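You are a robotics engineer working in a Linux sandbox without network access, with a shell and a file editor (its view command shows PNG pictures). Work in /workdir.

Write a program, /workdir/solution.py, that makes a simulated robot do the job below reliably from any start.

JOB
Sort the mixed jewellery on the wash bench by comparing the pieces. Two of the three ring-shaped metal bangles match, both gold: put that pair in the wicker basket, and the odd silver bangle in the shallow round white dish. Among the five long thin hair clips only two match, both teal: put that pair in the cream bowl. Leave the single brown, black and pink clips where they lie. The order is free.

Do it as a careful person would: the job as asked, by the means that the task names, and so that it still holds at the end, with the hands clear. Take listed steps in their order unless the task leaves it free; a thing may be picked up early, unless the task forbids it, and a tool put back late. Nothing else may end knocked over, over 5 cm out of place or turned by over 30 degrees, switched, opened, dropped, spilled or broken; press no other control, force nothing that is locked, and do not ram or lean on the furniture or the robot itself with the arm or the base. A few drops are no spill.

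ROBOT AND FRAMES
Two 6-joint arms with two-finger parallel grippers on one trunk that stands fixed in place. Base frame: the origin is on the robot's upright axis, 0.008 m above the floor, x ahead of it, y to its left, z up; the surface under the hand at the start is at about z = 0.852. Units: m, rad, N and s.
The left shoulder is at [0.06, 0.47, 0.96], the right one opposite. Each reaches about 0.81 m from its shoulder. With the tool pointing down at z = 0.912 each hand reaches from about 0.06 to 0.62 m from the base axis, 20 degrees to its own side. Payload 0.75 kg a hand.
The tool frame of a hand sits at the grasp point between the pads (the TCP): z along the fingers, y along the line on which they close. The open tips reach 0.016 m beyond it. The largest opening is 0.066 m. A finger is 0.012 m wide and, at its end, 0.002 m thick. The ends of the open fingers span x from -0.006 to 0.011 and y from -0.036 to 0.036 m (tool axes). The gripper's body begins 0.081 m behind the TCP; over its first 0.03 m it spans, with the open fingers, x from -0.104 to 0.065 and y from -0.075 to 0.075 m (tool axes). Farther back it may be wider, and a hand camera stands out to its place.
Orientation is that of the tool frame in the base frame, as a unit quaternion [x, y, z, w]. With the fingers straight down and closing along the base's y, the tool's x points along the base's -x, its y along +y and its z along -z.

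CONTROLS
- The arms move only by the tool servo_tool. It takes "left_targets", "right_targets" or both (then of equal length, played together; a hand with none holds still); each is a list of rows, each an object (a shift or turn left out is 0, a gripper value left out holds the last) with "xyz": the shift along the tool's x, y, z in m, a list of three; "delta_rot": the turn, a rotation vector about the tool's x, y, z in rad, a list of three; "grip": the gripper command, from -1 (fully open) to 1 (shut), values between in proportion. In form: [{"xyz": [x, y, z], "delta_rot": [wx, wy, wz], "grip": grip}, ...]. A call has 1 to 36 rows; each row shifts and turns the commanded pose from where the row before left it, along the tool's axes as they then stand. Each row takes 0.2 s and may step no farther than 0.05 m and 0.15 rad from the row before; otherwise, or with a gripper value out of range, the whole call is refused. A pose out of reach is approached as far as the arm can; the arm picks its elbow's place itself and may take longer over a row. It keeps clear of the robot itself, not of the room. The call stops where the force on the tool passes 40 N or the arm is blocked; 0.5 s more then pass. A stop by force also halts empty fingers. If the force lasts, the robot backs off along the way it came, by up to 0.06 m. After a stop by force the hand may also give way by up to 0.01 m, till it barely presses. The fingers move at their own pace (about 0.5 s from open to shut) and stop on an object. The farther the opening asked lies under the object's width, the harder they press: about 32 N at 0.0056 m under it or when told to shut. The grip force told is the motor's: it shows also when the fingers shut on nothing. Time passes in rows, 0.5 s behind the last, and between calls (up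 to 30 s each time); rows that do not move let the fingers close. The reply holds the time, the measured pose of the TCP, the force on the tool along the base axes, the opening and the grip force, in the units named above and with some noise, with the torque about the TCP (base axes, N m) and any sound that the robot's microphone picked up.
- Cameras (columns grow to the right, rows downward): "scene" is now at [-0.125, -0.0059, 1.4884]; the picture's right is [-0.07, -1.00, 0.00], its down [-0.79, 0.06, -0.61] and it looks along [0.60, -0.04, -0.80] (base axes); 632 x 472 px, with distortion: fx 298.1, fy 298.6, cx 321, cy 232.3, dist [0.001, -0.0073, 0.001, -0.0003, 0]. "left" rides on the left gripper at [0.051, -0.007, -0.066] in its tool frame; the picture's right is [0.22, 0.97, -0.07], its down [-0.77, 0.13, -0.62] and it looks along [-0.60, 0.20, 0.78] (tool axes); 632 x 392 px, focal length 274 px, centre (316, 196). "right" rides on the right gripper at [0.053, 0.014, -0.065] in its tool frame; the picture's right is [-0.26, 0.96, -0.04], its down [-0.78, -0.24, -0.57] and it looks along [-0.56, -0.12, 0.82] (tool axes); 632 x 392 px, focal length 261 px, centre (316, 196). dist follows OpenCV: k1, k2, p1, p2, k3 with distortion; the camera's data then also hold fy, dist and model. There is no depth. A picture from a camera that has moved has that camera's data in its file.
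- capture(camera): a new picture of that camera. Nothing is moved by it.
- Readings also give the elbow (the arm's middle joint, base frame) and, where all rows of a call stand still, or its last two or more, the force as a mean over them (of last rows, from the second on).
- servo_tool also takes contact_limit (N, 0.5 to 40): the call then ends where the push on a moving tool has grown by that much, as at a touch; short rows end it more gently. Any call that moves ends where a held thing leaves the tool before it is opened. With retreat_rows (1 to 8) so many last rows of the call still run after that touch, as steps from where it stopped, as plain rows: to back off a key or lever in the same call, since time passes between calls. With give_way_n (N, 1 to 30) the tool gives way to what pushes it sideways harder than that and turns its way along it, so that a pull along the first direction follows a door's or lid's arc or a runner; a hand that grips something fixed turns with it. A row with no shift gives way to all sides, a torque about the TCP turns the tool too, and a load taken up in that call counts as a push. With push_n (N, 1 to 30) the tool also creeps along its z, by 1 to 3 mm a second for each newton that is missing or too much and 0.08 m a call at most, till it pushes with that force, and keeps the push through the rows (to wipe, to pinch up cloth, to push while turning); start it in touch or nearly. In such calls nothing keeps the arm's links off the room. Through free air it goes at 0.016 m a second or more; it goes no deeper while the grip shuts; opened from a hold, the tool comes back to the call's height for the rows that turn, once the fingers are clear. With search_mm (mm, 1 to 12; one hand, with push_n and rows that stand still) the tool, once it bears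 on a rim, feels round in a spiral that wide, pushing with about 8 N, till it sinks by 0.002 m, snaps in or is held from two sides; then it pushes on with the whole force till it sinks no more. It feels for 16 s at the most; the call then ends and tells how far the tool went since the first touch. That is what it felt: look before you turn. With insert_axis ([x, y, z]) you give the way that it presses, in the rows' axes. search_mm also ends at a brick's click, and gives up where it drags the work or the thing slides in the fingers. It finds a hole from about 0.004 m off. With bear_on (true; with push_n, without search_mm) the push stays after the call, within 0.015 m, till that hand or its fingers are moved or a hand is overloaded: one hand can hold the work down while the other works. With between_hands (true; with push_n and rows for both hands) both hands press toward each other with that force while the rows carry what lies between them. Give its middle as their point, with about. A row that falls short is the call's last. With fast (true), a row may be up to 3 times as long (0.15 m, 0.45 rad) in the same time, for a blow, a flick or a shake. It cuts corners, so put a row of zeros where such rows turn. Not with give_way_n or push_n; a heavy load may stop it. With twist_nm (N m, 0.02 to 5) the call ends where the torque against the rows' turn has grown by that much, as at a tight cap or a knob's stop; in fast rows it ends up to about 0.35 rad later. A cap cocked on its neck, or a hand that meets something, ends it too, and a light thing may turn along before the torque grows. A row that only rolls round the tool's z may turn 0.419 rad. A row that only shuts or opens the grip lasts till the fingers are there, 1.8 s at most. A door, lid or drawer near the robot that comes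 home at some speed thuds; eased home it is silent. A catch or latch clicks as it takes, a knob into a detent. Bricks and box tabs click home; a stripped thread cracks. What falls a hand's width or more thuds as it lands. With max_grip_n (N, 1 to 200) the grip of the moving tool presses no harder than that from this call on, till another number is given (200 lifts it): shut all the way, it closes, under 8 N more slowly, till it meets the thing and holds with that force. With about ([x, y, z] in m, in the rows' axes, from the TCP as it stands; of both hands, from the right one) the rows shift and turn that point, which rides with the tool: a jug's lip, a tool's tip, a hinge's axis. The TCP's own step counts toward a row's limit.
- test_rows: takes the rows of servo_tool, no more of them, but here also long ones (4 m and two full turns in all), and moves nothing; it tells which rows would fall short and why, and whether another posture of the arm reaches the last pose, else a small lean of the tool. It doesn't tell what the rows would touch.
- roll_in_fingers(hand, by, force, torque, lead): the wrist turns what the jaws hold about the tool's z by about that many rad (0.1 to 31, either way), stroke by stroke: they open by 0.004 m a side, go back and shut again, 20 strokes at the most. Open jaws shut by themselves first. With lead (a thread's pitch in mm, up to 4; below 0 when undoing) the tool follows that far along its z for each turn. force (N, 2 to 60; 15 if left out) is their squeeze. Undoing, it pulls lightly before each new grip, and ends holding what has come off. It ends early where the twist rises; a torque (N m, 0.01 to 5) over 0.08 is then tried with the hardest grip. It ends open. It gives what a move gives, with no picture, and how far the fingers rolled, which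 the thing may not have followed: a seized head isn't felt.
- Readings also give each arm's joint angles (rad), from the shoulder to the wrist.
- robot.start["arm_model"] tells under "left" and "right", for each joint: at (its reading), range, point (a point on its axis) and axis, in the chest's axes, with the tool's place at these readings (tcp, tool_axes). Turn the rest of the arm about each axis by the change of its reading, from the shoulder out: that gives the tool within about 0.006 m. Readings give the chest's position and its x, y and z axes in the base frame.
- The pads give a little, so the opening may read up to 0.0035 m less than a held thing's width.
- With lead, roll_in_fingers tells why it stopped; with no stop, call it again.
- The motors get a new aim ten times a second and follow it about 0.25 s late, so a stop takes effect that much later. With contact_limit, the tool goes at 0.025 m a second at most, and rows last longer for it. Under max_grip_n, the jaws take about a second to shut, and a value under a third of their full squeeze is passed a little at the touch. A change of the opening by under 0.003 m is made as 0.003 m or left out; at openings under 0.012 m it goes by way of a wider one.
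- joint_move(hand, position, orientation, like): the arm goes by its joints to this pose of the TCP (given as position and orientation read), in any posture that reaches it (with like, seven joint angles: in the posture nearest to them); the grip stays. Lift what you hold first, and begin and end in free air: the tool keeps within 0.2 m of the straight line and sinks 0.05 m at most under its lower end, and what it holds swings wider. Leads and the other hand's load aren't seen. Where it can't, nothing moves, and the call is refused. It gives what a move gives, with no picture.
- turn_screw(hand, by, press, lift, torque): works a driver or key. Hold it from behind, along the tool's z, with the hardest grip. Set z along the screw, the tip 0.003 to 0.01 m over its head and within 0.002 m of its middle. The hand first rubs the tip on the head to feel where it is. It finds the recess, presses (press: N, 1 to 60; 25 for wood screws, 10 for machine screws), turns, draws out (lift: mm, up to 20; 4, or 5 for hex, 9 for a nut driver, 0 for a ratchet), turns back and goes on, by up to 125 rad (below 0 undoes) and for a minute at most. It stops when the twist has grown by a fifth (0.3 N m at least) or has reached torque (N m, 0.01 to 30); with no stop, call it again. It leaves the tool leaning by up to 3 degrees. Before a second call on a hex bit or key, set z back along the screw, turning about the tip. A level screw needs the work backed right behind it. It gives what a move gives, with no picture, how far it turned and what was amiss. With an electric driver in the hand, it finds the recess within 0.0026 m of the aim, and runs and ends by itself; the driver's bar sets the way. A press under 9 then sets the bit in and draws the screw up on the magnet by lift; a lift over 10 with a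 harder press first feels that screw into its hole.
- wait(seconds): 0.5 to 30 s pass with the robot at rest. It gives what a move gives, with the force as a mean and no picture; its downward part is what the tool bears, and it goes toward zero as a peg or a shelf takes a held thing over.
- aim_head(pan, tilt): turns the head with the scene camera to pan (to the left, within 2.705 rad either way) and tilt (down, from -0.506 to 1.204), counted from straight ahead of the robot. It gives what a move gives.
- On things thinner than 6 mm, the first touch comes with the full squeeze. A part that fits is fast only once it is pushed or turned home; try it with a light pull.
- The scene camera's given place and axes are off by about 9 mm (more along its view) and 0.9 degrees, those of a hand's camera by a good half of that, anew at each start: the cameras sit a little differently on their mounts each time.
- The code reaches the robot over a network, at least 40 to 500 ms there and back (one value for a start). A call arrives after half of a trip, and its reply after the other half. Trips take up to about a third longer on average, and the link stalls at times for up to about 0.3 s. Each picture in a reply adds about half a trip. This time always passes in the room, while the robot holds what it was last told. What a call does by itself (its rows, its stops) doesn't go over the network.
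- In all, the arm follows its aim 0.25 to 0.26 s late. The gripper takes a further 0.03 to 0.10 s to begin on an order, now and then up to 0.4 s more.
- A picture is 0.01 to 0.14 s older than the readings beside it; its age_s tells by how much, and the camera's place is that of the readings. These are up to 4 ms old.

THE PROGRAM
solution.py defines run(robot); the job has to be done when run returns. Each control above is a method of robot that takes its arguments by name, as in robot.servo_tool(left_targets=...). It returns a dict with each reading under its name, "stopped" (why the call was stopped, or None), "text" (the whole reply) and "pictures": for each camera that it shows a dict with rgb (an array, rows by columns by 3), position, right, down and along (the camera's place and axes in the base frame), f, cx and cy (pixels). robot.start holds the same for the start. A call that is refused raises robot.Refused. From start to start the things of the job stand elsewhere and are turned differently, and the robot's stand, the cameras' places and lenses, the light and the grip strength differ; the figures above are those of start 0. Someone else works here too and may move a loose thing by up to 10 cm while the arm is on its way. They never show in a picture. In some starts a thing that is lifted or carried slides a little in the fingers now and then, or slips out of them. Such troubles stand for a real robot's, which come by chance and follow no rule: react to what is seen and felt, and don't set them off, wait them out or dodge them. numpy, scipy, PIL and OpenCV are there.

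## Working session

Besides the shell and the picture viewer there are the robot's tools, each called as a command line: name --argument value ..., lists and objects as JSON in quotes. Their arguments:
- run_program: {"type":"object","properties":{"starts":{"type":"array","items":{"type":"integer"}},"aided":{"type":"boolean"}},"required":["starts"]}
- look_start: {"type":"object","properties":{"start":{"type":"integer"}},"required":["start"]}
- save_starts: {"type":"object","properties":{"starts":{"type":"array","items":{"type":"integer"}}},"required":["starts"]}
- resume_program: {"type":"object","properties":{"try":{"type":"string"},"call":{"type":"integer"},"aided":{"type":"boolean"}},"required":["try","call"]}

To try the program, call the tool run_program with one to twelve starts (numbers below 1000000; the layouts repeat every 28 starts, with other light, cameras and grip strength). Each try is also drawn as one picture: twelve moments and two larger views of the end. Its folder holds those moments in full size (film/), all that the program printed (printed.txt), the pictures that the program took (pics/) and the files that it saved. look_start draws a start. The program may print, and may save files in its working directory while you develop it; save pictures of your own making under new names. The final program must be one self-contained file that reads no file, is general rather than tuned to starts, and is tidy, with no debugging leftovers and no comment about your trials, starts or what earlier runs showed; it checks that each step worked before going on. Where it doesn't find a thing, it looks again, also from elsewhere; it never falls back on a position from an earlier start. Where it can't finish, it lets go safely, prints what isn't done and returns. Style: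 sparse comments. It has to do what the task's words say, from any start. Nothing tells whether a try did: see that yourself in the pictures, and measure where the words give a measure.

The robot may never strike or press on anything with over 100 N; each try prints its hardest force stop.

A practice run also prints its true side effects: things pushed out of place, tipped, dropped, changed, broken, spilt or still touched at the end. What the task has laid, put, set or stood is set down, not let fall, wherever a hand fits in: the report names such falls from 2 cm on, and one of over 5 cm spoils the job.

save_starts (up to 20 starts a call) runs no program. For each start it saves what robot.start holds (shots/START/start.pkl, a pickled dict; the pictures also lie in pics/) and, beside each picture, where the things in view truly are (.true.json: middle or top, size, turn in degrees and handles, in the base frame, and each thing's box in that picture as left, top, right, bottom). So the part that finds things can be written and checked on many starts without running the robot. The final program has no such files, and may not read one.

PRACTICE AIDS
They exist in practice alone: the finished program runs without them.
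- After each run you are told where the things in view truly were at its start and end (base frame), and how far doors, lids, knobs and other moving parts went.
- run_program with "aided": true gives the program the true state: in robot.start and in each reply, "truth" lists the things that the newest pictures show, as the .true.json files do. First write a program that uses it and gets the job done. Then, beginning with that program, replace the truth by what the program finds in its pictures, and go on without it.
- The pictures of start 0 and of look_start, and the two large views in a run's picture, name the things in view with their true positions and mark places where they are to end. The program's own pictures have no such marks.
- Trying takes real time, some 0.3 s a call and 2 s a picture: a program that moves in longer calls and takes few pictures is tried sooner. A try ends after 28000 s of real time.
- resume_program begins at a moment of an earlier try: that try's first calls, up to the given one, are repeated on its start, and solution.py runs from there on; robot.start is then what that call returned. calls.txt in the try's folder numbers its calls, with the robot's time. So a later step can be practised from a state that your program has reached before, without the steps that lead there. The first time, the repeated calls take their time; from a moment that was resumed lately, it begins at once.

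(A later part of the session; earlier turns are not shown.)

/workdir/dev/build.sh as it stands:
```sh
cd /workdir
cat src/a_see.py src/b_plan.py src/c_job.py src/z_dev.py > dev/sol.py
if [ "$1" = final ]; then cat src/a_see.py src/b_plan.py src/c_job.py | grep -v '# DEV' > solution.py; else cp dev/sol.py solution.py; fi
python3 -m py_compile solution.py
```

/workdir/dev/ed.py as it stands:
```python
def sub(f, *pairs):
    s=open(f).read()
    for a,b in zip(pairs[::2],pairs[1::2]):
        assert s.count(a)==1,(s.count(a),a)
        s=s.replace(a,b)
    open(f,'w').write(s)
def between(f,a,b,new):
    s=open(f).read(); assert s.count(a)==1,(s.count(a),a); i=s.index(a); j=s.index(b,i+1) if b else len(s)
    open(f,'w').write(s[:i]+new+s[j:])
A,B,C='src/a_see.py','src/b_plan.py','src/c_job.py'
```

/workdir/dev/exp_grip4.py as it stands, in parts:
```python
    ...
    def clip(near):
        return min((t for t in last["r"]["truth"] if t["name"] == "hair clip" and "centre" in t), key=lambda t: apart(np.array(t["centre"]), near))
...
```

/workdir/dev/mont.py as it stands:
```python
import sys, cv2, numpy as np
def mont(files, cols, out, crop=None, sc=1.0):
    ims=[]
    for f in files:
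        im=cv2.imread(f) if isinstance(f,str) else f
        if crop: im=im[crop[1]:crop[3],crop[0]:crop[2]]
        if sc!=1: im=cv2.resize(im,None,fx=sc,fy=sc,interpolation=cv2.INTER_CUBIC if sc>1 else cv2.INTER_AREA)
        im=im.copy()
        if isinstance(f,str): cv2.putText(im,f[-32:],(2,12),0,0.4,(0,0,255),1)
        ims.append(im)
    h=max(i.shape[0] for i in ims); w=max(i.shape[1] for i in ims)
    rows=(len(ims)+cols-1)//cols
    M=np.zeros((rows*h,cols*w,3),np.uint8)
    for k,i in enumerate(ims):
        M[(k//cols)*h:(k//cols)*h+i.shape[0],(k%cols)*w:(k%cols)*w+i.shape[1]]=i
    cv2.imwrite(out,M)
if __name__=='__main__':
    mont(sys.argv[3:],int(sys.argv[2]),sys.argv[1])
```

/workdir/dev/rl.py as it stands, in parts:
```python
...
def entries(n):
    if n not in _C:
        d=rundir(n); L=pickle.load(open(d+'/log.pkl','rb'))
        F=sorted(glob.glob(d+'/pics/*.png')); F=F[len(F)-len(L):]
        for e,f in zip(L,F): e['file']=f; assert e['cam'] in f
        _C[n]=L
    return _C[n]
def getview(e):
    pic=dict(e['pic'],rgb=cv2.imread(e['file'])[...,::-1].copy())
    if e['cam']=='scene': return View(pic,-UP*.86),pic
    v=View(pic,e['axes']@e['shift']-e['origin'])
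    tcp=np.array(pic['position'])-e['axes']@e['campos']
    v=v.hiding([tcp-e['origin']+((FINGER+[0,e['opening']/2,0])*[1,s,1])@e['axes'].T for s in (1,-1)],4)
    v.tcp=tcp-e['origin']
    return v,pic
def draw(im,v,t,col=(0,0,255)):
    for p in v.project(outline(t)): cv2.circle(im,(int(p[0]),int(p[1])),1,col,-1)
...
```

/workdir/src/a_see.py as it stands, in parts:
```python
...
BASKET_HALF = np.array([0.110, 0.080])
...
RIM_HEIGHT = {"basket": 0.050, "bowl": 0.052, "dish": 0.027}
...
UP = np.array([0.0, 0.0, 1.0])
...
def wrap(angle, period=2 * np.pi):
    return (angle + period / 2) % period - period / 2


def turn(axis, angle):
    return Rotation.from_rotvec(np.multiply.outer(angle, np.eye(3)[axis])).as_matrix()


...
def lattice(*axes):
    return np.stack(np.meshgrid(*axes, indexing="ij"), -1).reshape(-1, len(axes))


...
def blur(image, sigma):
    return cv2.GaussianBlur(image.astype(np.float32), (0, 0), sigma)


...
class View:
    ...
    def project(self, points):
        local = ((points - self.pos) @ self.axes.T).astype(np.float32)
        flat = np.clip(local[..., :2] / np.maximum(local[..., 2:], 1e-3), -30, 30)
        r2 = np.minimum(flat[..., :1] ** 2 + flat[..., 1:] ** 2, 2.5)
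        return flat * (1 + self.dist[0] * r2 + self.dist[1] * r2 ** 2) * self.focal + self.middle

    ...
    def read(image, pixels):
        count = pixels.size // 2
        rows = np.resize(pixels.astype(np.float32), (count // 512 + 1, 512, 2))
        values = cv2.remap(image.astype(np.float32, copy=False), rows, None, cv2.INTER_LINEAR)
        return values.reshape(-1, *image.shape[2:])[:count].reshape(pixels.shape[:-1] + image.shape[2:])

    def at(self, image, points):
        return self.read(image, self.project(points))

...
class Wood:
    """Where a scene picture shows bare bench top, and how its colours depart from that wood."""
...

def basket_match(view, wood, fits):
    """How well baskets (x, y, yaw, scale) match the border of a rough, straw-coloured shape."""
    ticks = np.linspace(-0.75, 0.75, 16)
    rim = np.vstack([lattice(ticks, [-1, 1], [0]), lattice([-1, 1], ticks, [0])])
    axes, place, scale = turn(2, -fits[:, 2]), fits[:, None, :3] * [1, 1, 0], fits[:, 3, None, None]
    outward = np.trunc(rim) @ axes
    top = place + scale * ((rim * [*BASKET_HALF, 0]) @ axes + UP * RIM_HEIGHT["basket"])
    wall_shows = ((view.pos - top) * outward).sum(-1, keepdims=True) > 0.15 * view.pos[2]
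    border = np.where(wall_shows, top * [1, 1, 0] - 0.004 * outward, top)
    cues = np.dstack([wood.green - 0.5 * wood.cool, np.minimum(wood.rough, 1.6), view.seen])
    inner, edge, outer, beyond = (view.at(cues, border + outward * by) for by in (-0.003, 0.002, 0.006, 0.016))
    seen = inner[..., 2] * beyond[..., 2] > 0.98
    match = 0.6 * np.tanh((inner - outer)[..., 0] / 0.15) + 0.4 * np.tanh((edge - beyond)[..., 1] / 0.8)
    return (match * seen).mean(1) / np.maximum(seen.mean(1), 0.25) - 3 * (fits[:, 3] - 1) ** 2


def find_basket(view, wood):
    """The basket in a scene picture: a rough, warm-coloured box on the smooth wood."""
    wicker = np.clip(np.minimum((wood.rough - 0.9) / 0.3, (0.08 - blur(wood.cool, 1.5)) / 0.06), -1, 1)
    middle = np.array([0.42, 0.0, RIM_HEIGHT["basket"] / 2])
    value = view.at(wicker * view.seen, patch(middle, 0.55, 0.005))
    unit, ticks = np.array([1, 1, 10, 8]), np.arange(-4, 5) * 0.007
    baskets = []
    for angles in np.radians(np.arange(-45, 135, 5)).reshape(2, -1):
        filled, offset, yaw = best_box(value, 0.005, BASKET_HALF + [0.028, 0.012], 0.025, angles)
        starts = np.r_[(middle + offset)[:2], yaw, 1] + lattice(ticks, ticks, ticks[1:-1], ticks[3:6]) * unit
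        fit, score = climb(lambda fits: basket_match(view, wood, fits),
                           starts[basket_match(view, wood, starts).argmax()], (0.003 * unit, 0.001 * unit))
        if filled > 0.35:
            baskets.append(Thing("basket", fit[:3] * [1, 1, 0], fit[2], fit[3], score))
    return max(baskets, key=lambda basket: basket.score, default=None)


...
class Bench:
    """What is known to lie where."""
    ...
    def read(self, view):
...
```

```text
truly, at the start (base frame, m): bangle middle [0.499, 0.38, 0.867], turned 178.0 degrees; guest basket top [0.444, 0.202, 0.867], turned -6.0 degrees; bangle middle [0.386, 0.372, 0.867], turned 0.0 degrees; hair clip middle [0.494, -0.14, 0.862], turned -75.0 degrees; salts bowl top [0.436, -0.01, 0.866], turned -83.0 degrees; hair clip middle [0.325, -0.211, 0.862], turned 25.0 degrees; bangle middle [0.559, 0.003, 0.867], turned 81.0 degrees; spare soap dish top [0.626, 0.147, 0.865], turned -98.0 degrees; hair clip middle [0.42, -0.162, 0.862], turned 147.0 degrees; hair clip middle [0.313, 0.014, 0.862], turned 118.0 degrees; hair clip jaw middle [0.314, 0.012, 0.87], turned to -0.0 degrees (shut 0.0, open 19.0); salts bowl middle [0.436, -0.01, 0.888], turned -83.0 degrees; hair clip jaw middle [0.323, -0.212, 0.87], turned to -0.0 degrees (shut 0.0, open 19.0); hair clip jaw middle [0.423, -0.164, 0.87], turned to -0.0 degrees (shut 0.0, open 19.0); guest basket middle [0.444, 0.202, 0.885], turned -6.0 degrees; hair clip jaw middle [0.493, -0.137, 0.87], turned to -0.0 degrees (shut 0.0, open 19.0)
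truly, at the end (base frame, m): bangle middle [0.412, 0.21, 0.873], turned -176.0 degrees; guest basket top [0.444, 0.202, 0.867], turned -6.0 degrees; bangle middle [0.483, 0.204, 0.873], turned -32.0 degrees; hair clip middle [0.433, -0.007, 0.901], turned -92.0 degrees; salts bowl top [0.436, -0.01, 0.866], turned -83.0 degrees; bangle middle [0.624, 0.146, 0.872], turned 91.0 degrees; spare soap dish top [0.626, 0.147, 0.865], turned -98.0 degrees; hair clip middle [0.42, -0.162, 0.862], turned 147.0 degrees; hair clip middle [0.313, 0.014, 0.862], turned 118.0 degrees; hair clip jaw middle [0.514, 0.468, 0.87], turned to -0.0 degrees (shut 0.0, open 19.0); monday lid middle [0.525, -0.503, 0.878], turned to -0.0 degrees (shut 0.0, open 120.0); tuesday lid middle [0.524, -0.523, 0.878], turned to -0.0 degrees (shut 0.0, open 120.0); wednesday lid middle [0.522, -0.544, 0.878], turned to -0.0 degrees (shut 0.0, open 120.0); hand lotion pump middle [0.6, -0.381, 1.027], slid to -0.0 (shut 0.0, open 0.013); thursday lid middle [0.521, -0.565, 0.878], turned to -0.0 degrees (shut 0.0, open 120.0); friday lid middle [0.52, -0.585, 0.878], turned to -0.0 degrees (shut 0.0, open 120.0)
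truly, parts that move: hair clip jaw turns from 0 (shut) to 19 (open) degrees: -0 at the start, -0 to -0 on the way, -0 at the end; hair clip jaw turns from 0 (shut) to 19 (open) degrees: -0 at the start, -0 to -0 on the way, -0 at the end; hair clip jaw turns from 0 (shut) to 19 (open) degrees: -0 at the start, -0 to -0 on the way, -0 at the end; hair clip jaw turns from 0 (shut) to 19 (open) degrees: -0 at the start, -0 to -0 on the way, -0 at the end; hair clip jaw turns from 0 (shut) to 19 (open) degrees: -0 at the start, -0 to -0 on the way, -0 at the end; monday lid turns from 0 (shut) to 120 (open) degrees: -0 at the start, -0 to -0 on the way, -0 at the end; tuesday lid turns from 0 (shut) to 120 (open) degrees: -0 at the start, -0 to -0 on the way, -0 at the end; wednesday lid turns from 0 (shut) to 120 (open) degrees: -0 at the start, -0 to -0 on the way, -0 at the end
All five pieces are sorted.

start 73: the program ran to its end; ended at 267 s after 263 calls; force stops 0; side effects: none; picture: runs/019_start73/film.png
truly, at the start (base frame, m): bangle middle [0.491, 0.28, 0.867], turned -89.0 degrees; guest basket top [0.395, 0.122, 0.867], turned 175.0 degrees; bangle middle [0.353, 0.285, 0.867], turned -68.0 degrees; hair clip middle [0.535, -0.23, 0.863], turned 19.0 degrees; salts bowl top [0.433, -0.144, 0.866], turned 80.0 degrees; hair clip middle [0.357, -0.359, 0.863], turned 113.0 degrees; bangle middle [0.553, -0.115, 0.867], turned -26.0 degrees; spare soap dish top [0.603, 0.049, 0.866], turned -74.0 degrees; hair clip middle [0.481, -0.328, 0.863], turned -154.0 degrees; hair clip middle [0.459, 0.412, 0.863], turned 30.0 degrees; hair clip middle [0.313, -0.14, 0.863], turned 86.0 degrees; hair clip jaw middle [0.313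, -0.143, 0.87], turned to -0.0 degrees (shut 0.0, open 19.0); salts bowl middle [0.433, -0.144, 0.885], turned 80.0 degrees; soap bar middle [0.601, 0.723, 0.874], turned -99.0 degrees; hair clip jaw middle [0.358, -0.362, 0.87], turned to -0.0 degrees (shut 0.0, open 19.0); guest basket middle [0.395, 0.122, 0.887], turned 175.0 degrees
truly, at the end (base frame, m): bangle middle [0.421, 0.108, 0.873], turned -139.0 degrees; guest basket top [0.394, 0.123, 0.867], turned 176.0 degrees; bangle middle [0.348, 0.108, 0.873], turned -90.0 degrees; hair clip middle [0.433, -0.143, 0.894], turned 32.0 degrees; salts bowl top [0.433, -0.144, 0.866], turned 80.0 degrees; hair clip middle [0.429, -0.145, 0.884], turned 134.0 degrees; bangle middle [0.595, 0.056, 0.872], turned 28.0 degrees; spare soap dish top [0.599, 0.054, 0.866], turned -70.0 degrees; hair clip middle [0.481, -0.328, 0.863], turned -154.0 degrees; hair clip middle [0.313, -0.14, 0.863], turned 86.0 degrees; hair clip jaw middle [0.456, 0.411, 0.87], turned to -0.0 degrees (shut 0.0, open 19.0); hair clip jaw middle [0.483, -0.327, 0.87], turned to -0.0 degrees (shut 0.0, open 19.0); hand lotion pump middle [0.633, -0.476, 1.028], slid to -0.0 (shut 0.0, open 0.013); hair clip jaw middle [0.313, -0.143, 0.87], turned to -0.0 degrees (shut 0.0, open 19.0); wooden spatula middle [0.576, 0.403, 0.863], turned -87.0 degrees; pot lid middle [0.58, -0.317, 0.9], turned -91.0 degrees
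truly, parts that move: hair clip jaw turns from 0 (shut) to 19 (open) degrees: -0 at the start, -0 to -0 on the way, -0 at the end; hair clip jaw turns from 0 (shut) to 19 (open) degrees: -0 at the start, -0 to -0 on the way, -0 at the end; hair clip jaw turns from 0 (shut) to 19 (open) degrees: -0 at the start, -0 to -0 on the way, -0 at the end; hair clip jaw turns from 0 (shut) to 19 (open) degrees: -0 at the start, -0 to -0 on the way, -0 at the end; hand lotion pump slides from 0 (shut) to 13 (open) mm: -0 at the start, -0 to -0 on the way, -0 at the end; soap blanks drawer slides from 0 (shut) to 328 (open) mm: 0 at the start, 0 to 0 on the way, 0 at the end; hair clip jaw turns from 0 (shut) to 19 (open) degrees: -0 at the start, -0 to -0 on the way, -0 at the end; hair clip jaw turns from 0 (shut) to 19 (open) degrees: -0 at the start, -0 to -0 on the way, -0 at the end
All five pieces are sorted.
```

```bash
cd /workdir && python3 dev/brief.py 19 | grep -v 'gold.*shut. rel0.. set[-0-9,]* \.[0-9]*$'
```

```text
== runs/019_start29
97 teal 0.445,-0.308 r p-10 r0 c2.81 .73 .67 T-1,1,0 shut11 rel1.3 rim2,-4,0(0.61) set0,1,0 cov1.1
140 teal 0.261,-0.298 r p0 r0 c4.28 .79 .80 .78 T-1,1,-1 shut11 rel4.2 rim2,-4,-2(0.71) set3,3,3 cov2.3
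186 silver 0.526,-0.113 r p47 r0 c8.60 .83 .83 T-1,1,1 shut5 rel6.6 rim-2,-5,0(0.81) set0,1,0 .69
== runs/019_start30
8 gold 0.347,0.269 l p0 r0 c0.11 .82
135 teal 0.294,-0.362 r p0 r0 c1.35 .81 .69 .75 T-2,2,0 shut11 rel1.3 rim1,-2,2(0.61) set1,1,-1 cov1.0
192 teal 0.354,-0.238 r p-10 r8 c5.78 .79 .62 .64 T-1,0,-2 shut11 rel3.3 rim4,-4,-3(0.55) set1,1,0 cov2.3
248 silver 0.479,-0.196 r p35 r0 c4.20 .86 .77 T0,2,2 shut8 rel3.1 rim-6,4,0(0.84) set0,0,1 .74
== runs/019_start31
7 gold 0.306,0.393 l p0 r0 c0.14 .86
111 teal 0.407,-0.186 r p0 r0 c1.03 .77 .71 .71 T-1,0,1 shut12 rel0.9 rim-2,-8,0(0.40) set0,1,-2 cov1.3
159 teal 0.347,-0.144 r p20 r8 c6.29 .82 .81 T0,0,-1 shut12 rel2.7 rim3,-7,-4(0.61) set1,0,1 cov2.3
208 silver 0.503,-0.073 l p41 r-8 c5.18 .87 NONE
222 silver 0.521,-0.142 r p41 r0 c7.82 .71 .72 T0,1,2 shut4 rel6.0 rim3,-8,-6(0.78) set1,0,0 .66
== runs/019_start34
7 gold 0.283,0.260 l p0 r0 c0.17 .90
107 teal 0.295,-0.191 r p0 r0 c2.37 .81 .73 T-1,-1,0 shut11 rel2.1 rim3,-7,4(0.59) set1,-1,1 cov0.9
154 teal 0.430,-0.307 r p10 r0 c3.33 .79 .69 T-1,1,0 shut11 rel2.5 rim0,-3,4(0.82) set1,2,18 cov2.3
203 silver 0.503,-0.203 r p47 r8 c10.5 .73 .71 T2,1,1 shut5 rel8.9 rim-4,-6,2(0.84) set1,0,1 NONE .87 I0
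== runs/019_start36
62 gold 0.384,0.327 l p0 r0 c0.25 .84 NONE
124 teal 0.405,-0.234 r p10 r0 c2.96 .84 .70 T-1,0,2 shut11 rel1.3 rim-1,2,2(0.58) set-1,2,1 cov1.0
173 teal 0.445,-0.304 r p10 r0 c4.18 .79 .77 .75 T1,0,0 shut11 rel3.4 rim0,-1,2(0.75) set2,2,1 cov2.3
227 silver 0.477,-0.119 l p28 r-24 c7.14 .82 .82 T0,0,1 shut4 rel2.7 rim-4,-3,-2(0.64) set0,0,0 .84
== runs/019_start38
6 gold 0.335,0.278 l p0 r0 c0.10 .89
11 gold 0.335,0.278 l p0 r0 c0.11 .86 NONE
19 gold 0.341,0.369 l p0 r0 c0.08 .89
110 teal 0.386,-0.228 r p0 r0 c1.04 .86 .77 T-1,1,-1 shut12 rel0.9 rim0,2,-1(0.68) set0,2,0 cov1.3
153 silver 0.561,-0.075 l p47 r-8 c6.03 .76 .79 T3,-4,4 shut4 rel2.4 rim0,0,-2(0.85) set1,1,1 .71 I0 I1
208 teal 0.554,-0.189 r p-10 r8 c9.61 .75 .77 T-1,1,0 shut12 rel3.1 STOP@237.5 LOST
241 teal 0.568,-0.194 r p0 r8 c6.45 .79 .85 .84 T1,0,2 shut12 rel3.5 rim0,4,-6(0.75) set0,1,4 cov2.9
== runs/019_start39
72 gold 0.439,0.212 l p0 r0 c0.43 .87 NONE
149 teal 0.516,-0.191 r p0 r-8 c1.86 .84 .72 .75 T-1,0,-1 shut12 rel0.4 rim2,-2,-5(0.59) set0,2,12 cov1.5
207 teal 0.373,-0.293 r p0 r0 c4.07 .82 .75 .79 T-1,1,1 shut12 rel3.8 rim-1,-4,0(0.61) set-2,1,3 cov2.8
270 silver 0.517,-0.107 r p47 r8 c9.85 .82
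276 silver 0.509,-0.107 l p41 r-8 c7.79 .79 .82 .82 .82 T-40,42,8 shut4 rel4.2 rim-4,-2,-2(0.25) set-35,26,13 .66
== runs/019_start41
7 gold 0.353,0.260 l p0 r0 c0.08 .84 NONE
131 teal 0.371,-0.250 r p0 r0 c0.94 .81 .75 T0,1,-1 shut12 rel0.9 rim1,-8,2(0.66) set1,-1,0 cov1.2
185 teal 0.442,-0.252 r p10 r0 c4.28 .82 .81 .80 T-1,0,0 shut12 rel3.4 rim-2,-2,3(0.80) set0,2,7 cov2.5
245 silver 0.524,-0.102 r p41 r8 c11.8 .82 .81 .82 T2,1,4 shut6 rel10.3 rim-2,-12,-1(0.64) set1,0,1 .62
== runs/019_start43
110 teal 0.526,-0.283 r p10 r0 c1.72 .75
115 teal 0.529,-0.283 r p10 r0 c1.82 .77 .58 .64 T-1,1,0 shut11 rel1.2 rim5,8,-4(0.38) set1,1,-2 cov1.1
162 silver 0.603,-0.034 l p41 r-24 c12 .79 .71 T0,-2,-1 shut6 rel3.0 rim-2,-1,-6(0.77) set-1,-4,-1 .72 I0 I1
233 teal 0.572,-0.118 r p20 r-8 c9.42 .63 .50 .51 T0,1,-2 shut11 rel3.6 rim-9,0,0(0.33) set-1,0,0 cov2.3
== runs/019_start47
7 gold 0.405,0.353 l p0 r0 c0.15 .82 nccgold0.64
60 gold 0.503,0.304 l p10 r0 c0.39 .85 NONE
124 teal 0.465,-0.293 r p10 r0 c2.99 .75 .70 .67 T-1,1,-1 shut10 rel2.1 STOP@154.8 LOST
159 teal 0.421,-0.216 r p10 r0 c2.64 .75 .60 T1,-1,0 shut11 rel2.1 rim0,-4,4(0.54) set0,0,-1 cov2.2
203 silver 0.542,-0.079 l p47 r-24 c15.9 .81 .72 .75 T5,-4,1 shut4 rel5.4 rim0,4,0(0.56) set-2,-2,0 .59 I0
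== runs/019_start54
8 gold 0.384,0.392 l p0 r0 c0.18 .77
15 gold 0.384,0.392 l p0 r0 c0.18 .85 NONE
28 gold 0.415,0.476 l p10 r0 c0.25 .87
158 teal 0.323,-0.194 r p10 r0 c1.59 .86 .74 T-1,0,-2 shut12 rel1.3 rim1,-5,-8(0.61) set1,0,1 cov1.4
219 teal 0.493,-0.120 r p10 r0 c5.85 .80 .72 .67 T1,2,0 shut12 rel3.8 rim4,-4,-7(0.33) set0,1,6 cov3.0
290 silver 0.559,0.024 l p35 r-8 c4.53 .74 .81 T1,0,1 shut4 rel2.8 rim2,9,-4(0.69) set2,-1,1 .84
== runs/019_start73
6 gold 0.343,0.268 l p0 r0 c0.09 .85
56 gold 0.480,0.263 l p0 r0 c0.34 .82 NONE
121 teal 0.347,-0.372 r p0 r0 c2.90 .73 .76 .74 T1,0,0 shut10 rel2.7 rim0,4,2(0.64) set-1,0,0 cov1.0
165 teal 0.523,-0.245 r p0 r-8 c4.99 .62 .72 .68 T-1,0,-2 shut10 rel3.2 rim4,0,0(0.59) set1,1,0 cov1.9
212 silver 0.544,-0.128 r p47 r-8 c7.02 .72 .74 .67 T0,1,3 shut3 rel4.9 rim8,-10,8(0.48) set2,1,0 .63
```

```bash
cd /workdir && awk '$1>=275 && $1<=337' runs/019_start39/dev.txt | grep -v 'scene$\| ncc\|line_up\|survey' | sed 's/{\(clip\|bowl\)[^}]*}//g; s/ y0 k1.00//g; s/  */ /g' | cut -c1-130
```

```text
 276.9 . r 16 [ 0.4918 -0.1844 0.9409] lag [0.8 0.8 8.3] F [3.3, 0.8, 6.0] 0.0259 elb 1.47 
 276.9 pic 41 right {ngle 0.506,-0.107,0.000 y-85 t0}
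 276.9 spot <silver 0.497,-0.102,-0.022 s0.82 t0.04>
 276.9 grasp <silver 0.509,-0.107,0.000 s0.76 t-0.00> left 41 -8 0.026 7.79 dish
 283.2 . r 16 [ 0.2552 -0.4497 1.0499] lag [5.2 0. 1.1] F [10.8, 1.9, 4.6] 0.0659 elb 2.046 
 288.4 . l 21 [ 0.4763 -0.0389 0.919 ] lag [-1.6 2.2 3.1] F [-13.1, 15.7, 0.7] 0.0259 elb 1.187 
 288.4 pic 43 left {ngle 0.518,-0.112,0.022 y-85 t0}
 288.4 spot <silver 0.513,-0.121,0.019 s0.79 t0.07> <silver 0.523,-0.146,0.005 s0.67 t-0.01>
 291.6 . l 5 [ 0.5223 -0.1031 0.8932] lag [0.9 0. 1.7] F [-15.0, 17.1, -0.9] 0.0259 elb 0.333 
 292.6 . l 1 [ 0.5234 -0.1046 0.8926] lag [-2.3 4.7 1.1] F [-6.9, 7.7, 1.8] 0.0259 elb 0.251 
 293.7 . l 1 [ 0.5234 -0.1046 0.8927] lag [-5.4 9.3 1.2] F [-5.6, 7.6, 2.1] 0.0259 elb 0.25 
 294.7 . l 1 [ 0.5234 -0.1045 0.8924] lag [-8.6 14. 0.9] F [-5.5, 8.1, 2.5] 0.0259 elb 0.251 
 294.7 pic 45 left {ngle 0.514,-0.097,0.003 y-85 t0}
 294.7 spot <silver 0.513,-0.106,0.000 s0.82 t0.10>
 296.3 . l 1 [ 0.5234 -0.1045 0.8924] lag [-15.9 18.5 0.9] F [-5.5, 7.3, 3.1] 0.0259 elb 0.251 
 296.3 pic 46 left {ngle 0.510,-0.097,0.003 y-85 t0}
 296.3 spot <silver 0.509,-0.107,-0.000 s0.82 t0.10>
 296.3 pic 47 left {ngle 0.510,-0.097,0.003 y-85 t0}
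 296.3 spot <silver 0.509,-0.107,0.000 s0.82 t0.11>
 298.8 . l 1 [ 0.5047 -0.082 0.87 ] lag [-17.3 20.1 -21.3] F [21.7, -25.5, -0.2] 0.0259 elb 0.799 
 299.9 . l 1 [ 0.5046 -0.0817 0.8717] lag [-19.4 22.5 -17.1] F [-9.8, 11.3, -5.0] 0.0259 elb 0.806 
 301.0 . l 1 [ 0.5053 -0.0827 0.8748] lag [-18.8 21.5 -10.8] F [-11.3, 15.1, -2.7] 0.0259 elb 0.801 
 302.0 . l 1 [ 0.5071 -0.0848 0.8772] lag [-17.1 19.6 -2.2] F [3.6, -3.5, 3.4] 0.0259 elb 0.799 
 303.0 . l 1 [ 0.4912 -0.0666 0.8714] lag [-15.8 18.2 -9.7] F [17.0, -19.1, 3.5] 0.0259 elb 1.025 
 303.0 touch [-0.0397 0.0425 0.008 ]
 305.1 . l 2 [ 0.4878 -0.0654 0.871 ] lag [-19.2 19.3 -10.1] F [0.1, 0.5, -0.9] 0.008 elb 1.04 
 306.1 . l 1 [ 0.4879 -0.0653 0.871 ] lag [-19.1 19.4 -7.6] F [-9.9, 12.5, -2.1] 0.008 elb 1.04 
 307.1 . l 1 [ 0.4879 -0.0653 0.871 ] lag [-19.1 19.4 -5.1] F [-5.8, 8.1, 1.1] 0.008 elb 1.04 
 308.2 . l 1 [ 0.4879 -0.0653 0.871 ] lag [-19.1 19.4 -2.6] F [-11.1, 12.3, 0.8] 0.008 elb 1.04 
 309.2 . l 1 [ 0.4883 -0.0657 0.8711] lag [-18.7 19. -0. ] F [-13.3, 16.1, 2.2] 0.008 elb 1.038 
 310.2 . l 1 [ 0.4894 -0.0667 0.8719] lag [-17.7 18.1 3.2] F [-4.2, 6.4, 3.8] 0.008 elb 1.038 
 311.3 . l 1 [ 0.4895 -0.0669 0.8716] lag [-17.6 17.9 5.4] F [-6.8, 9.5, 5.3] 0.008 elb 1.038 
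 312.3 . l 1 [ 0.4898 -0.0675 0.8715] lag [-17.3 17.3 7.8] F [-13.9, 16.8, 6.0] 0.008 elb 1.037 
 313.6 . l 1 [ 0.4763 -0.0542 0.8722] lag [-13.5 13.5 2.6] F [14.5, -16.5, 7.0] 0.0082 elb 1.187 
 315.1 . l 2 [ 0.4752 -0.0537 0.8725] lag [-14.6 14. 2.9] F [11.3, -11.6, 6.0] 0.0035 elb 1.197 
 315.1 shut 0.0035
 316.5 . l 3 [ 0.4697 -0.0476 0.8821] lag [-19.7 19.5 -28. ] F [-1.1, 2.8, -9.5] 0.0035 elb 1.171 
 316.5 release 4.19 [0. 0. 0.0183] [-31.5701 16. ]
 319.9 . l 9 [0.493 0.1213 0.951 ] lag [-18.9 16. -15.7] F [14.1, -15.4, -1.3] 0.0035 elb 1.328 
 319.9 pic 50 left {ngle 0.386,0.125,0.006 y-169 t0} {ngle 0.492,0.123,0.053 y-81 t17} {dish 0.561,0.095,0.000 y-94 t0}
 319.9 rim [-0.0035 -0.002 -0.0025] 0.2513
 322.8 . l 5 [0.5531 0.1218 0.9187] lag [-22.8 18. 0.4] F [-16.1, 13.2, -0.6] 0.0035 elb 1.152 
 324.4 . l 1 [0.5552 0.1197 0.9099] lag [-22.7 17.9 -0.4] F [-14.7, 14.6, -0.1] 0.0035 elb 1.143 
 325.4 . l 1 [0.5585 0.1171 0.9067] lag [-21.5 17.4 4.4] F [-13.4, 12.8, 3.5] 0.0035 elb 1.134 
 326.5 . l 1 [0.541 0.13 0.9035] lag [-17.4 13. -7.1] F [13.4, -15.3, 4.1] 0.0035 elb 1.278 
 326.5 set True [-0.035 0.0262 0.0132] 0.0035
 327.9 . l 2 [0.5376 0.131 0.9007] lag [-20.7 13.9 -9.9] F [8.7, -12.7, 2.0] 0.0134 elb 1.293 
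 330.0 . l 6 [0.4792 0.1335 0.9717] lag [-15.3 14.3 -15.4] F [12.2, -14.1, 0.4] 0.0138 elb 1.396 
 331.7 . l 2 [0.4776 0.1341 0.9716] lag [-16.8 14.9 -15.5] F [9.3, -10.2, -2.1] 0.0659 elb 1.398 
 331.7 pic 52 left {ngle 0.386,0.125,0.006 y-169 t0} {ngle 0.541,0.133,0.027 y-73 t0} {dish 0.557,0.096,0.000 y-97 t0}
 331.7 spot <silver 0.567,0.118,0.013 s0.66 t-0.11> <silver 0.590,0.102,-0.002 s0.53 t-0.05>
 335.5 . l 11 [0.2359 0.4646 1.0698] lag [-14.2 14.9 -1.2] F [8.3, -0.8, 4.6] 0.0659 elb 2.019 
```

```bash
cd /workdir && grep -n "29[2-9]\.[0-9]" runs/019_start39/calls.txt | cut -c1-300 | head; grep -rhoi "[^.;]*\(out of reach\|fell short\|commanded pose\)[^.;]*" runs/*/printed.txt runs/*/calls.txt runs/*/dev.txt 2>/dev/null | sed 's/[0-9]\+/N/g' | sort | uniq -c | sort -rn | head -8; for s in 43 47; do echo == $s; grep survey runs/019_start$s/dev.txt | sed 's/survey.*<basket \([^ ]*\).*/\1/' | tr '\n' ' '; echo; done
```

```text
227:227 292.6 s servo_tool
228:228 293.7 s servo_tool
229:229 294.7 s servo_tool
230:230 295.0 s capture
231:231 296.3 s servo_tool
232:232 296.6 s capture
233:233 297.3 s capture
234:234 298.8 s servo_tool
235:235 299.9 s servo_tool
     48  the commanded pose is now the measured one
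      2  the commanded pose now lies on the row's line, as far along as the tool got []
      2  the commanded pose is now the measured one []
== 43
   7.5 0.444,0.099,-0.000   60.8 0.433,0.103,-0.000  110.8 0.433,0.103,-0.000  162.8 0.433,0.103,-0.000  226.9 0.433,0.104,-0.000  290.0 0.433,0.104,-0.000 
== 47
   7.2 0.417,0.132,0.000   60.2 0.415,0.132,0.000   73.5 0.415,0.132,0.000  124.3 0.415,0.132,0.000  159.1 0.416,0.132,0.000  203.4 0.415,0.132,0.000  256.9 0.388,0.136,0.000 
```

```bash
cd /workdir && cat > dev/t_bk.py <<'E'
# when did the vessels move? (true places at each picture)
from rl import *
for n in sys.argv[1:]:
    last={}
    for k,e in enumerate(entries(n)):
        for t in e['truth'] or []:
            if t['name'] in('guest basket','salts bowl','spare soap dish') and 'centre' in t:
                p=np.array(t['centre'][:2]); key=t['name']
                if key in last and np.linalg.norm(p-last[key][0])>.004: print(n,key,'t %.0f-%.0f'%(last[key][1],e['t']),'pic',k,np.round(1000*(p-last[key][0])))
                last[key]=(p,e['t'])
E
python3 dev/t_bk.py $(ls runs | grep -E '^01[89]_' | sed 's/^0*//; s/_start/:/')
```

```text
18:16 salts bowl t 160-171 pic 31 [-1. -6.]
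18:16 salts bowl t 202-227 pic 41 [3. 8.]
18:24 salts bowl t 130-138 pic 24 [-4. -2.]
18:26 salts bowl t 313-319 pic 50 [  7. -17.]
18:26 salts bowl t 319-322 pic 51 [5. 5.]
18:26 salts bowl t 322-324 pic 52 [-33. -13.]
18:27 salts bowl t 174-187 pic 27 [ -2. -11.]
19:30 salts bowl t 178-190 pic 26 [ 0. -4.]
19:31 salts bowl t 146-156 pic 29 [ 0. -4.]
19:39 guest basket t 288-316 pic 48 [-38.  35.]
19:39 spare soap dish t 323-332 pic 52 [-4.  1.]
19:41 spare soap dish t 291-301 pic 46 [ -5. -11.]
19:43 guest basket t 43-58 pic 8 [24.  0.]
19:47 guest basket t 210-240 pic 39 [-8.  4.]
19:47 guest basket t 244-253 pic 42 [-6.  1.]
19:73 spare soap dish t 250-262 pic 50 [-4.  5.]
```

```bash
cd /workdir && grep -m1 survey runs/019_start43/dev.txt | grep -o '<basket[^>]*>';  grep survey runs/019_start43/dev.txt | sed -n 2p | grep -o '<basket[^>]*>'; awk '$1>=7 && $1<=59' runs/019_start43/dev.txt | grep -v 'scene$\| ncc\|survey\|calib' | awk '$2!="." || $1>38' | sed 's/{\(clip\|bowl\)[^}]*}//g; s/ y0 k1.00//g; s/  */ /g' | cut -c1-130; python3 dev/rl.py 19:43 7 8
```

```text
<basket 0.444,0.099,-0.000 y-8 k0.99 s0.58 t0.00>
<basket 0.433,0.103,-0.000 y-6 k1.04 s0.60 t0.00>
 7.5 pic 1 right
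 7.5 grasp <gold 0.337,0.267,0.000 s0.88 t-0.59> left 10 0 0.026 0.3352 basket
 13.4 pic 3 left {ngle 0.320,0.267,-0.004 y101 t0} 
 13.4 spot <gold 0.329,0.269,-0.004 s0.88 t-0.43>
 13.4 line_up [-0.0077 0.0026 -0.0043] [-0.0077 0.0026 0.8557]
 15.5 pic 4 left {ngle 0.328,0.264,0.000 y101 t0} 
 15.5 spot <gold 0.336,0.264,0.001 s0.86 t-0.43>
 15.5 line_up [-0.0087 0.0001 -0.0036] [-0.0087 0.0001 0.8564]
 24.0 touch [ 0.0003 -0.0004 0.001 ]
 34.1 shut 0.0036
 35.4 release 0.1349 [0.041 0.0063 0.008 ] [-10. 0.]
 38.2 . l 8 [0.4284 0.1212 0.9584] lag [-3. 0.7 1.3] F [-16.7, 14.1, -7.0] 0.0032 elb 1.276 
 40.0 . l 4 [0.4496 0.0916 0.9056] lag [ 0.4 2.1 11.3] F [-14.5, 14.7, 5.4] 0.0036 elb 1.194 
 40.9 . l 1 [0.4509 0.0899 0.9049] lag [ 2.1 2.3 10.6] F [-15.3, 16.0, 3.2] 0.0036 elb 1.187 
 41.8 . l 1 [0.451 0.089 0.9051] lag [ 3.9 1.6 10.8] F [3.3, 1.5, 8.3] 0.0036 elb 1.187 
 42.7 . l 1 [0.4511 0.0887 0.9047] lag [ 5.8 0.6 10.4] F [9.1, -6.3, 13.1] 0.0036 elb 1.189 
 43.9 . l 1 [0.4504 0.0883 0.8978] lag [ 6.2 -0.3 11.5] F [11.7, -8.6, 11.5] 0.0048 elb 1.211 
 44.8 . l 1 [0.4481 0.0883 0.8913] lag [ 4.6 -1.2 13. ] F [7.0, -5.9, 11.4] 0.0056 elb 1.236 
 45.7 . l 1 [0.4486 0.0879 0.8869] lag [ 4.4 -2.4 16.6] F [5.5, -5.3, 11.9] 0.006 elb 1.25 
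 46.6 . l 1 [0.4467 0.0886 0.8763] lag [ 2.3 -2.8 14. ] F [3.4, -4.5, 11.0] 0.0068 elb 1.269 
 47.5 . l 1 [0.4459 0.0881 0.8702] lag [ 0.1 -4. 12.9] F [-0.8, -1.6, 9.3] 0.0036 elb 1.271 
 48.4 . l 1 [0.4467 0.0872 0.8679] lag [-1. -5.9 13.1] F [1.3, -3.7, 10.2] 0.0036 elb 1.271 
 49.3 . l 1 [0.4483 0.0885 0.8647] lag [-0.9 -6.1 12.4] F [2.6, -5.6, 9.2] 0.0036 elb 1.271 
 50.2 . l 1 [0.4486 0.0883 0.8632] lag [-0.6 -6.3 13.4] F [3.6, -6.4, 10.5] 0.0036 elb 1.276 
 51.1 . l 1 [0.4488 0.0882 0.8628] lag [-0.7 -7.2 15.5] F [8.4, -11.3, 17.9] 0.0036 elb 1.278 
 52.0 . l 1 [0.4494 0.0878 0.8627] lag [-0.2 -7.5 17.9] F [7.6, -10.6, 18.6] 0.0036 elb 1.278 
 52.9 . l 1 [0.4491 0.0879 0.8629] lag [-0.2 0.1 -3.8] F [-3.9, 3.3, -1.2] 0.0036 elb 1.278 
 52.9 set True [-0. -0.0018 -0.0034] 0.0036
 54.2 . l 2 [0.4468 0.0885 0.8634] lag [-2.3 0.6 -3.3] F [-9.1, 7.8, -1.5] 0.0144 elb 1.274 
 56.1 . l 6 [0.4311 0.1168 0.9501] lag [ 0.9 -3.8 -13.7] F [16.5, -15.4, 1.0] 0.0144 elb 1.279 
 57.6 . l 2 [0.4306 0.1188 0.9508] lag [ 0.4 -1.9 -13. ] F [12.1, -12.7, -0.3] 0.0656 elb 1.285 
 57.6 pic 8 left {ngle 0.482,0.107,0.005 y56 t0}
 57.6 spot <gold 0.488,0.105,0.002 s0.76 t-0.35>
```

```bash
cd /workdir && echo "$(cat dev/R.txt) $(ls runs | grep -E '^019_' | sed 's/^0*//; s/_start/:/' | tr '\n' ' ')" > dev/R.txt; cat > dev/t_bf.py <<'E'
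# basket fit error in every survey picture, with the camera's error taken from the other things
from rl import *
from multiprocessing import Pool
def check(name):
    cv2.setNumThreads(1)
    L=[e for e in entries(name) if e['cam']=='scene' and all(e['parked'])]; b=Bench(); b.read(getview(L[0])[0])
    tr=lambda e,n:[t for t in e['truth'] if t['name']==n and 'centre' in t]
    off=np.mean([min((p.pos-t['centre'] for t in tr(L[0],'bangle')),key=lambda d:np.hypot(*d[:2])) for p in b.loose if p.kind!='teal'],0)
    out=[]
    for e in L[:6]:
        v=getview(e)[0]; f=find_basket(v,Wood(v)); T=tr(e,'guest basket')
        if T: out.append(np.r_[1000*(f.pos-off-T[0]['centre'])[:2],wrap(np.degrees(f.yaw)-T[0]['yaw'],180),100*f.scale,100*f.score])
    return name,np.array(out)
if __name__=='__main__':
    R=Pool(2).map(check,sys.argv[1:]); X=np.vstack([r[1] for r in R])
    print(len(X),'median',np.median(X,0).round(1),'sd',X.std(0).round(1))
    for n,x in R:
        bad=np.abs(x[:,:2]-np.median(X,0)[:2]).max(1)>8
        if bad.any(): print(n,np.flatnonzero(bad),x[bad].round().tolist()[:3])
E
python3 dev/t_bf.py $(cat dev/R.txt); cat > dev/t_x.py <<'E'
from rl import *
e=[e for e in entries(sys.argv[1]) if e['cam']=='scene' and all(e['parked'])][int(sys.argv[2])]
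v=getview(e)[0]; w=Wood(v); f=find_basket(v,w); c=v.project(f.pos).astype(int)
im=cv2.imread(e['file']); draw(im,v,f)
g=lambda x:cv2.cvtColor(np.clip(x,0,255).astype(np.uint8),cv2.COLOR_GRAY2BGR)
wick=np.clip(np.minimum((w.rough-.9)/.3,(.08-blur(w.cool,1.5))/.06),-1,1)
cv2.imwrite('dev/m0.png',cv2.resize(np.hstack([x[c[1]-65:c[1]+65,c[0]-55:c[0]+55] for x in (im,g(128+300*(w.green-.5*w.cool)),g(100*w.rough),g(128+127*wick))]),None,fx=3,fy=3))
E
python3 dev/t_x.py 19:43 0
```

```text
Traceback (most recent call last):
  File "/workdir/dev/t_bf.py", line 15, in <module>
    R=Pool(2).map(check,sys.argv[1:]); X=np.vstack([r[1] for r in R])
                                         ~~~~~~~~~^^^^^^^^^^^^^^^^^^^
ValueError: all the input array dimensions except for the concatenation axis must match exactly, but along dimension 1, the array at index 0 has size 0 and the array at index 19 has size 5
```

View /workdir/dev/m0.png

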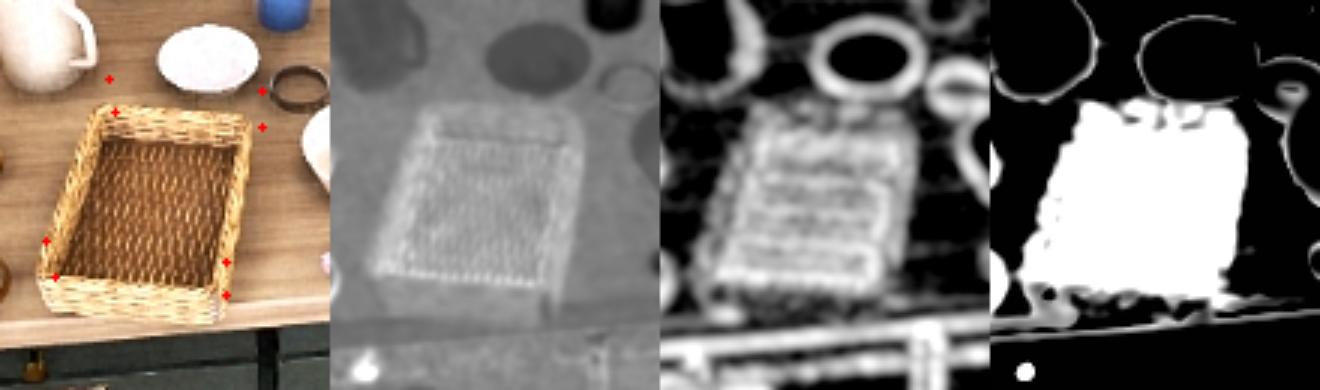

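```bash
cd /workdir && python3 - <<'E'
import sys; sys.path.insert(0,'dev')
from ed import *
sub('dev/t_bf.py',"tr=lambda e,n:[t for t in e['truth'] if t['name']==n and 'centre' in t]","tr=lambda e,n:[dict(t,centre=t.get('centre') or t.get('top')) for t in e['truth'] if t['name']==n]")
E
python3 -c "
import sys; sys.path.insert(0,'dev')
from rl import *
print([t for t in [e for e in entries('8:1') if e['cam']=='scene'][0]['truth'] if t['name']=='guest basket'])" | cut -c1-400; python3 dev/t_bf.py $(cat dev/R.txt) 2>&1 | tail -20
```

```text
[{'name': 'guest basket', 'top': [0.385, 0.043, 0.863], 'size': [0.2, 0.139], 'yaw': -9.0}]
246 median [ -1.   -4.3   0.6 100.8  59.8] sd [7.  3.5 1.2 4.4 8.7]
9:17 [1 2 3 4 5] [[-14.0, -6.0, 0.0, 105.0, 56.0], [-15.0, -6.0, 1.0, 104.0, 56.0], [-10.0, -6.0, 1.0, 103.0, 55.0]]
10:5 [0 1 2 3 4 5] [[-2.0, 4.0, -0.0, 106.0, 67.0], [-2.0, 4.0, -0.0, 106.0, 68.0], [-1.0, 4.0, -0.0, 106.0, 68.0]]
11:12 [1] [[31.0, -12.0, -0.0, 98.0, 61.0]]
11:9 [0 1] [[24.0, -16.0, -2.0, 99.0, 54.0], [24.0, -16.0, -1.0, 99.0, 55.0]]
17:13 [3] [[-10.0, -4.0, -0.0, 107.0, 68.0]]
17:17 [1 2 3 4 5] [[-11.0, -8.0, 3.0, 105.0, 56.0], [-13.0, -7.0, 2.0, 105.0, 57.0], [-13.0, -6.0, 1.0, 105.0, 57.0]]
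18:16 [0 1 2 3 4 5] [[-10.0, -3.0, 0.0, 105.0, 80.0], [-10.0, -4.0, -1.0, 105.0, 80.0], [-9.0, -4.0, 0.0, 105.0, 82.0]]
18:18 [3] [[-10.0, -5.0, 0.0, 110.0, 60.0]]
18:23 [0 1 2 3 4 5] [[22.0, -1.0, 2.0, 101.0, 53.0], [22.0, -1.0, 1.0, 101.0, 54.0], [22.0, -0.0, 1.0, 101.0, 53.0]]
19:30 [2 3 4 5] [[5.0, 4.0, 1.0, 99.0, 64.0], [4.0, 4.0, 1.0, 99.0, 64.0], [5.0, 4.0, 1.0, 99.0, 64.0]]
19:38 [0 2] [[16.0, -4.0, 6.0, 101.0, 37.0], [15.0, -4.0, 6.0, 101.0, 36.0]]
19:43 [0] [[29.0, -11.0, -2.0, 99.0, 58.0]]
19:73 [0 1 2] [[-10.0, -3.0, 2.0, 102.0, 59.0], [-9.0, -2.0, 2.0, 102.0, 57.0], [-12.0, -4.0, 2.0, 100.0, 56.0]]
```

```bash
cd /workdir && cat > /tmp/e5.py <<'E'
import sys; sys.path.insert(0,'dev')
from ed import *
between(A,'def basket_match(','def find_basket(','''def basket_match(view, wood, fits):
    """How well baskets (x, y, yaw, scale) match a rough, straw-coloured shape with a darker floor."""
    ticks = np.linspace(-0.75, 0.75, 16)
    rim = np.vstack([lattice(ticks, [-1, 1], [0]), lattice([-1, 1], ticks, [0])])
    axes, place, scale = turn(2, -fits[:, 2]), fits[:, None, :3] * [1, 1, 0], fits[:, 3, None, None]
    outward = np.trunc(rim) @ axes
    top = place + scale * ((rim * [*BASKET_HALF, 0]) @ axes + UP * RIM_HEIGHT["basket"])
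    facing = ((view.pos - top) * outward).sum(-1, keepdims=True) / view.pos[2]
    border = np.where(facing > 0.15, top * [1, 1, 0] - 0.004 * outward, top)
    floor_border = np.where(facing > -0.1, top - INS[0] * outward, top * [1, 1, 0.12] - INS[1] * outward)
    cues = np.dstack([wood.green - 0.5 * wood.cool, np.minimum(wood.rough, 1.6), view.seen])
    inner, edge, outer, beyond = (view.at(cues, border + outward * by) for by in (-0.003, 0.002, 0.006, 0.016))
    wall, floor = (view.at(view.log, floor_border + outward * by)[..., 1] for by in (0.005, -0.005))
    seen = inner[..., 2] * beyond[..., 2] > 0.98
    match = (0.35 * np.tanh((inner - outer)[..., 0] / 0.15) + 0.2 * np.tanh((edge - beyond)[..., 1] / 0.8)
             + 0.45 * np.tanh((wall - floor) / 0.5))
    return (match * seen).mean(1) / np.maximum(seen.mean(1), 0.25) - 3 * (fits[:, 3] - 1) ** 2


''')
sub(A,'def basket_match(','import os; INS=eval(os.environ.get("INS","(.012,.016)"))\ndef basket_match(')
E
python3 /tmp/e5.py; sh dev/build.sh; sed -i 's/L\[:6\]/L[:4]/' dev/t_bf.py; for i in .010,.014 .013,.017 .013,.021 .016,.021; do echo $i; INS=$i python3 dev/t_bf.py $(cat dev/R.txt) 2>&1 | cut -c1-110 | head -5; done
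```

```text
.010,.014
164 median [  1.2  -1.2   0.4 104.8  55.6] sd [5.7 3.7 0.7 4.1 8.3]
9:1 [2 3] [[-7.0, -8.0, -0.0, 102.0, 53.0], [-7.0, -8.0, -0.0, 102.0, 53.0]]
9:19 [2 3] [[-10.0, -8.0, -0.0, 99.0, 49.0], [-10.0, -8.0, -0.0, 99.0, 48.0]]
10:8 [0 1 2 3] [[-7.0, -7.0, 1.0, 103.0, 47.0], [-7.0, -7.0, 1.0, 103.0, 48.0], [-8.0, -7.0, 1.0, 102.0, 51.0]
17:13 [0 1 2 3] [[-10.0, -6.0, -1.0, 106.0, 51.0], [-9.0, -6.0, -1.0, 106.0, 53.0], [-10.0, -6.0, -1.0, 106.0,
.013,.017
164 median [ -4.1  -4.    0.4 104.   50.2] sd [5.4 4.2 0.8 4.  7. ]
8:3 [0] [[10.0, -7.0, -0.0, 104.0, 43.0]]
10:7 [0 1 2 3] [[5.0, 4.0, 0.0, 105.0, 61.0], [5.0, 3.0, 0.0, 105.0, 64.0], [5.0, 3.0, 0.0, 105.0, 65.0]]
11:10 [0 3] [[4.0, 2.0, 1.0, 106.0, 50.0], [4.0, 2.0, -0.0, 107.0, 52.0]]
11:12 [2 3] [[4.0, -0.0, 1.0, 106.0, 52.0], [4.0, -0.0, 1.0, 106.0, 54.0]]
.013,.021
164 median [ -5.3  -5.6  -0.  102.4  49.6] sd [5.8 3.8 0.8 3.7 6.1]
8:6 [0 2 3] [[4.0, 5.0, 0.0, 102.0, 48.0], [4.0, 4.0, 1.0, 102.0, 54.0], [4.0, 4.0, 1.0, 102.0, 54.0]]
10:4 [1 2] [[3.0, -5.0, 2.0, 106.0, 56.0], [3.0, -2.0, 2.0, 108.0, 58.0]]
10:5 [0 1 2 3] [[-6.0, 3.0, 1.0, 105.0, 52.0], [-5.0, 3.0, 1.0, 105.0, 53.0], [-6.0, 3.0, 1.0, 105.0, 57.0]]
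11:9 [0 1 2 3] [[-15.0, -7.0, -2.0, 101.0, 40.0], [-15.0, -8.0, -2.0, 100.0, 41.0], [6.0, -10.0, -1.0, 105.0, 
.016,.021
164 median [ -6.8  -7.    0.1 102.4  46.8] sd [9.8 3.6 9.6 3.9 6.3]
8:6 [0] [[3.0, 4.0, -0.0, 104.0, 44.0]]
9:15 [0] [[5.0, -7.0, -0.0, 107.0, 49.0]]
10:4 [1 2 3] [[1.0, -6.0, 1.0, 107.0, 54.0], [2.0, -2.0, 1.0, 109.0, 55.0], [1.0, -6.0, 1.0, 106.0, 56.0]]
10:5 [0 1 2 3] [[-7.0, 3.0, 1.0, 106.0, 51.0], [-6.0, 3.0, 1.0, 106.0, 53.0], [-7.0, 4.0, 1.0, 106.0, 57.0]]
```

```bash
cd /workdir && sed -i "s/'sd',X.std(0).round(1))/'sd',X.std(0).round(1),'min',X.min(0).round(),'max',X.max(0).round())/" dev/t_bf.py; for i in .008,.011 .007,.013 .009,.011 .008,.009; do echo $i; INS=$i python3 dev/t_bf.py $(cat dev/R.txt) 2>&1 | head -1; done
```

```text
.008,.011
164 median [  1.6  -1.2   0.1 104.   61.2] sd [3.4 1.9 0.7 3.9 7.3] min [-12.  -5.  -1.  94.  42.] max [ 27.   3.   2. 111.  80.]
.007,.013
164 median [  2.6  -0.1   0.4 104.8  57.6] sd [3.6 2.4 0.7 4.2 7.4] min [-10.  -7.  -1.  93.  39.] max [  8.   4.   2. 111.  77.]
.009,.011
164 median [  1.5  -1.5   0.3 104.8  61.6] sd [3.9 1.8 0.6 4.1 7.4] min [-8. -5. -1. 94. 43.] max [ 27.   3.   2. 113.  79.]
.008,.009
164 median [  0.7  -1.7   0.3 103.6  63.3] sd [2.3 1.8 0.6 4.1 7. ] min [-6. -5. -1. 93. 45.] max [  6.   3.   2. 111.  81.]
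```

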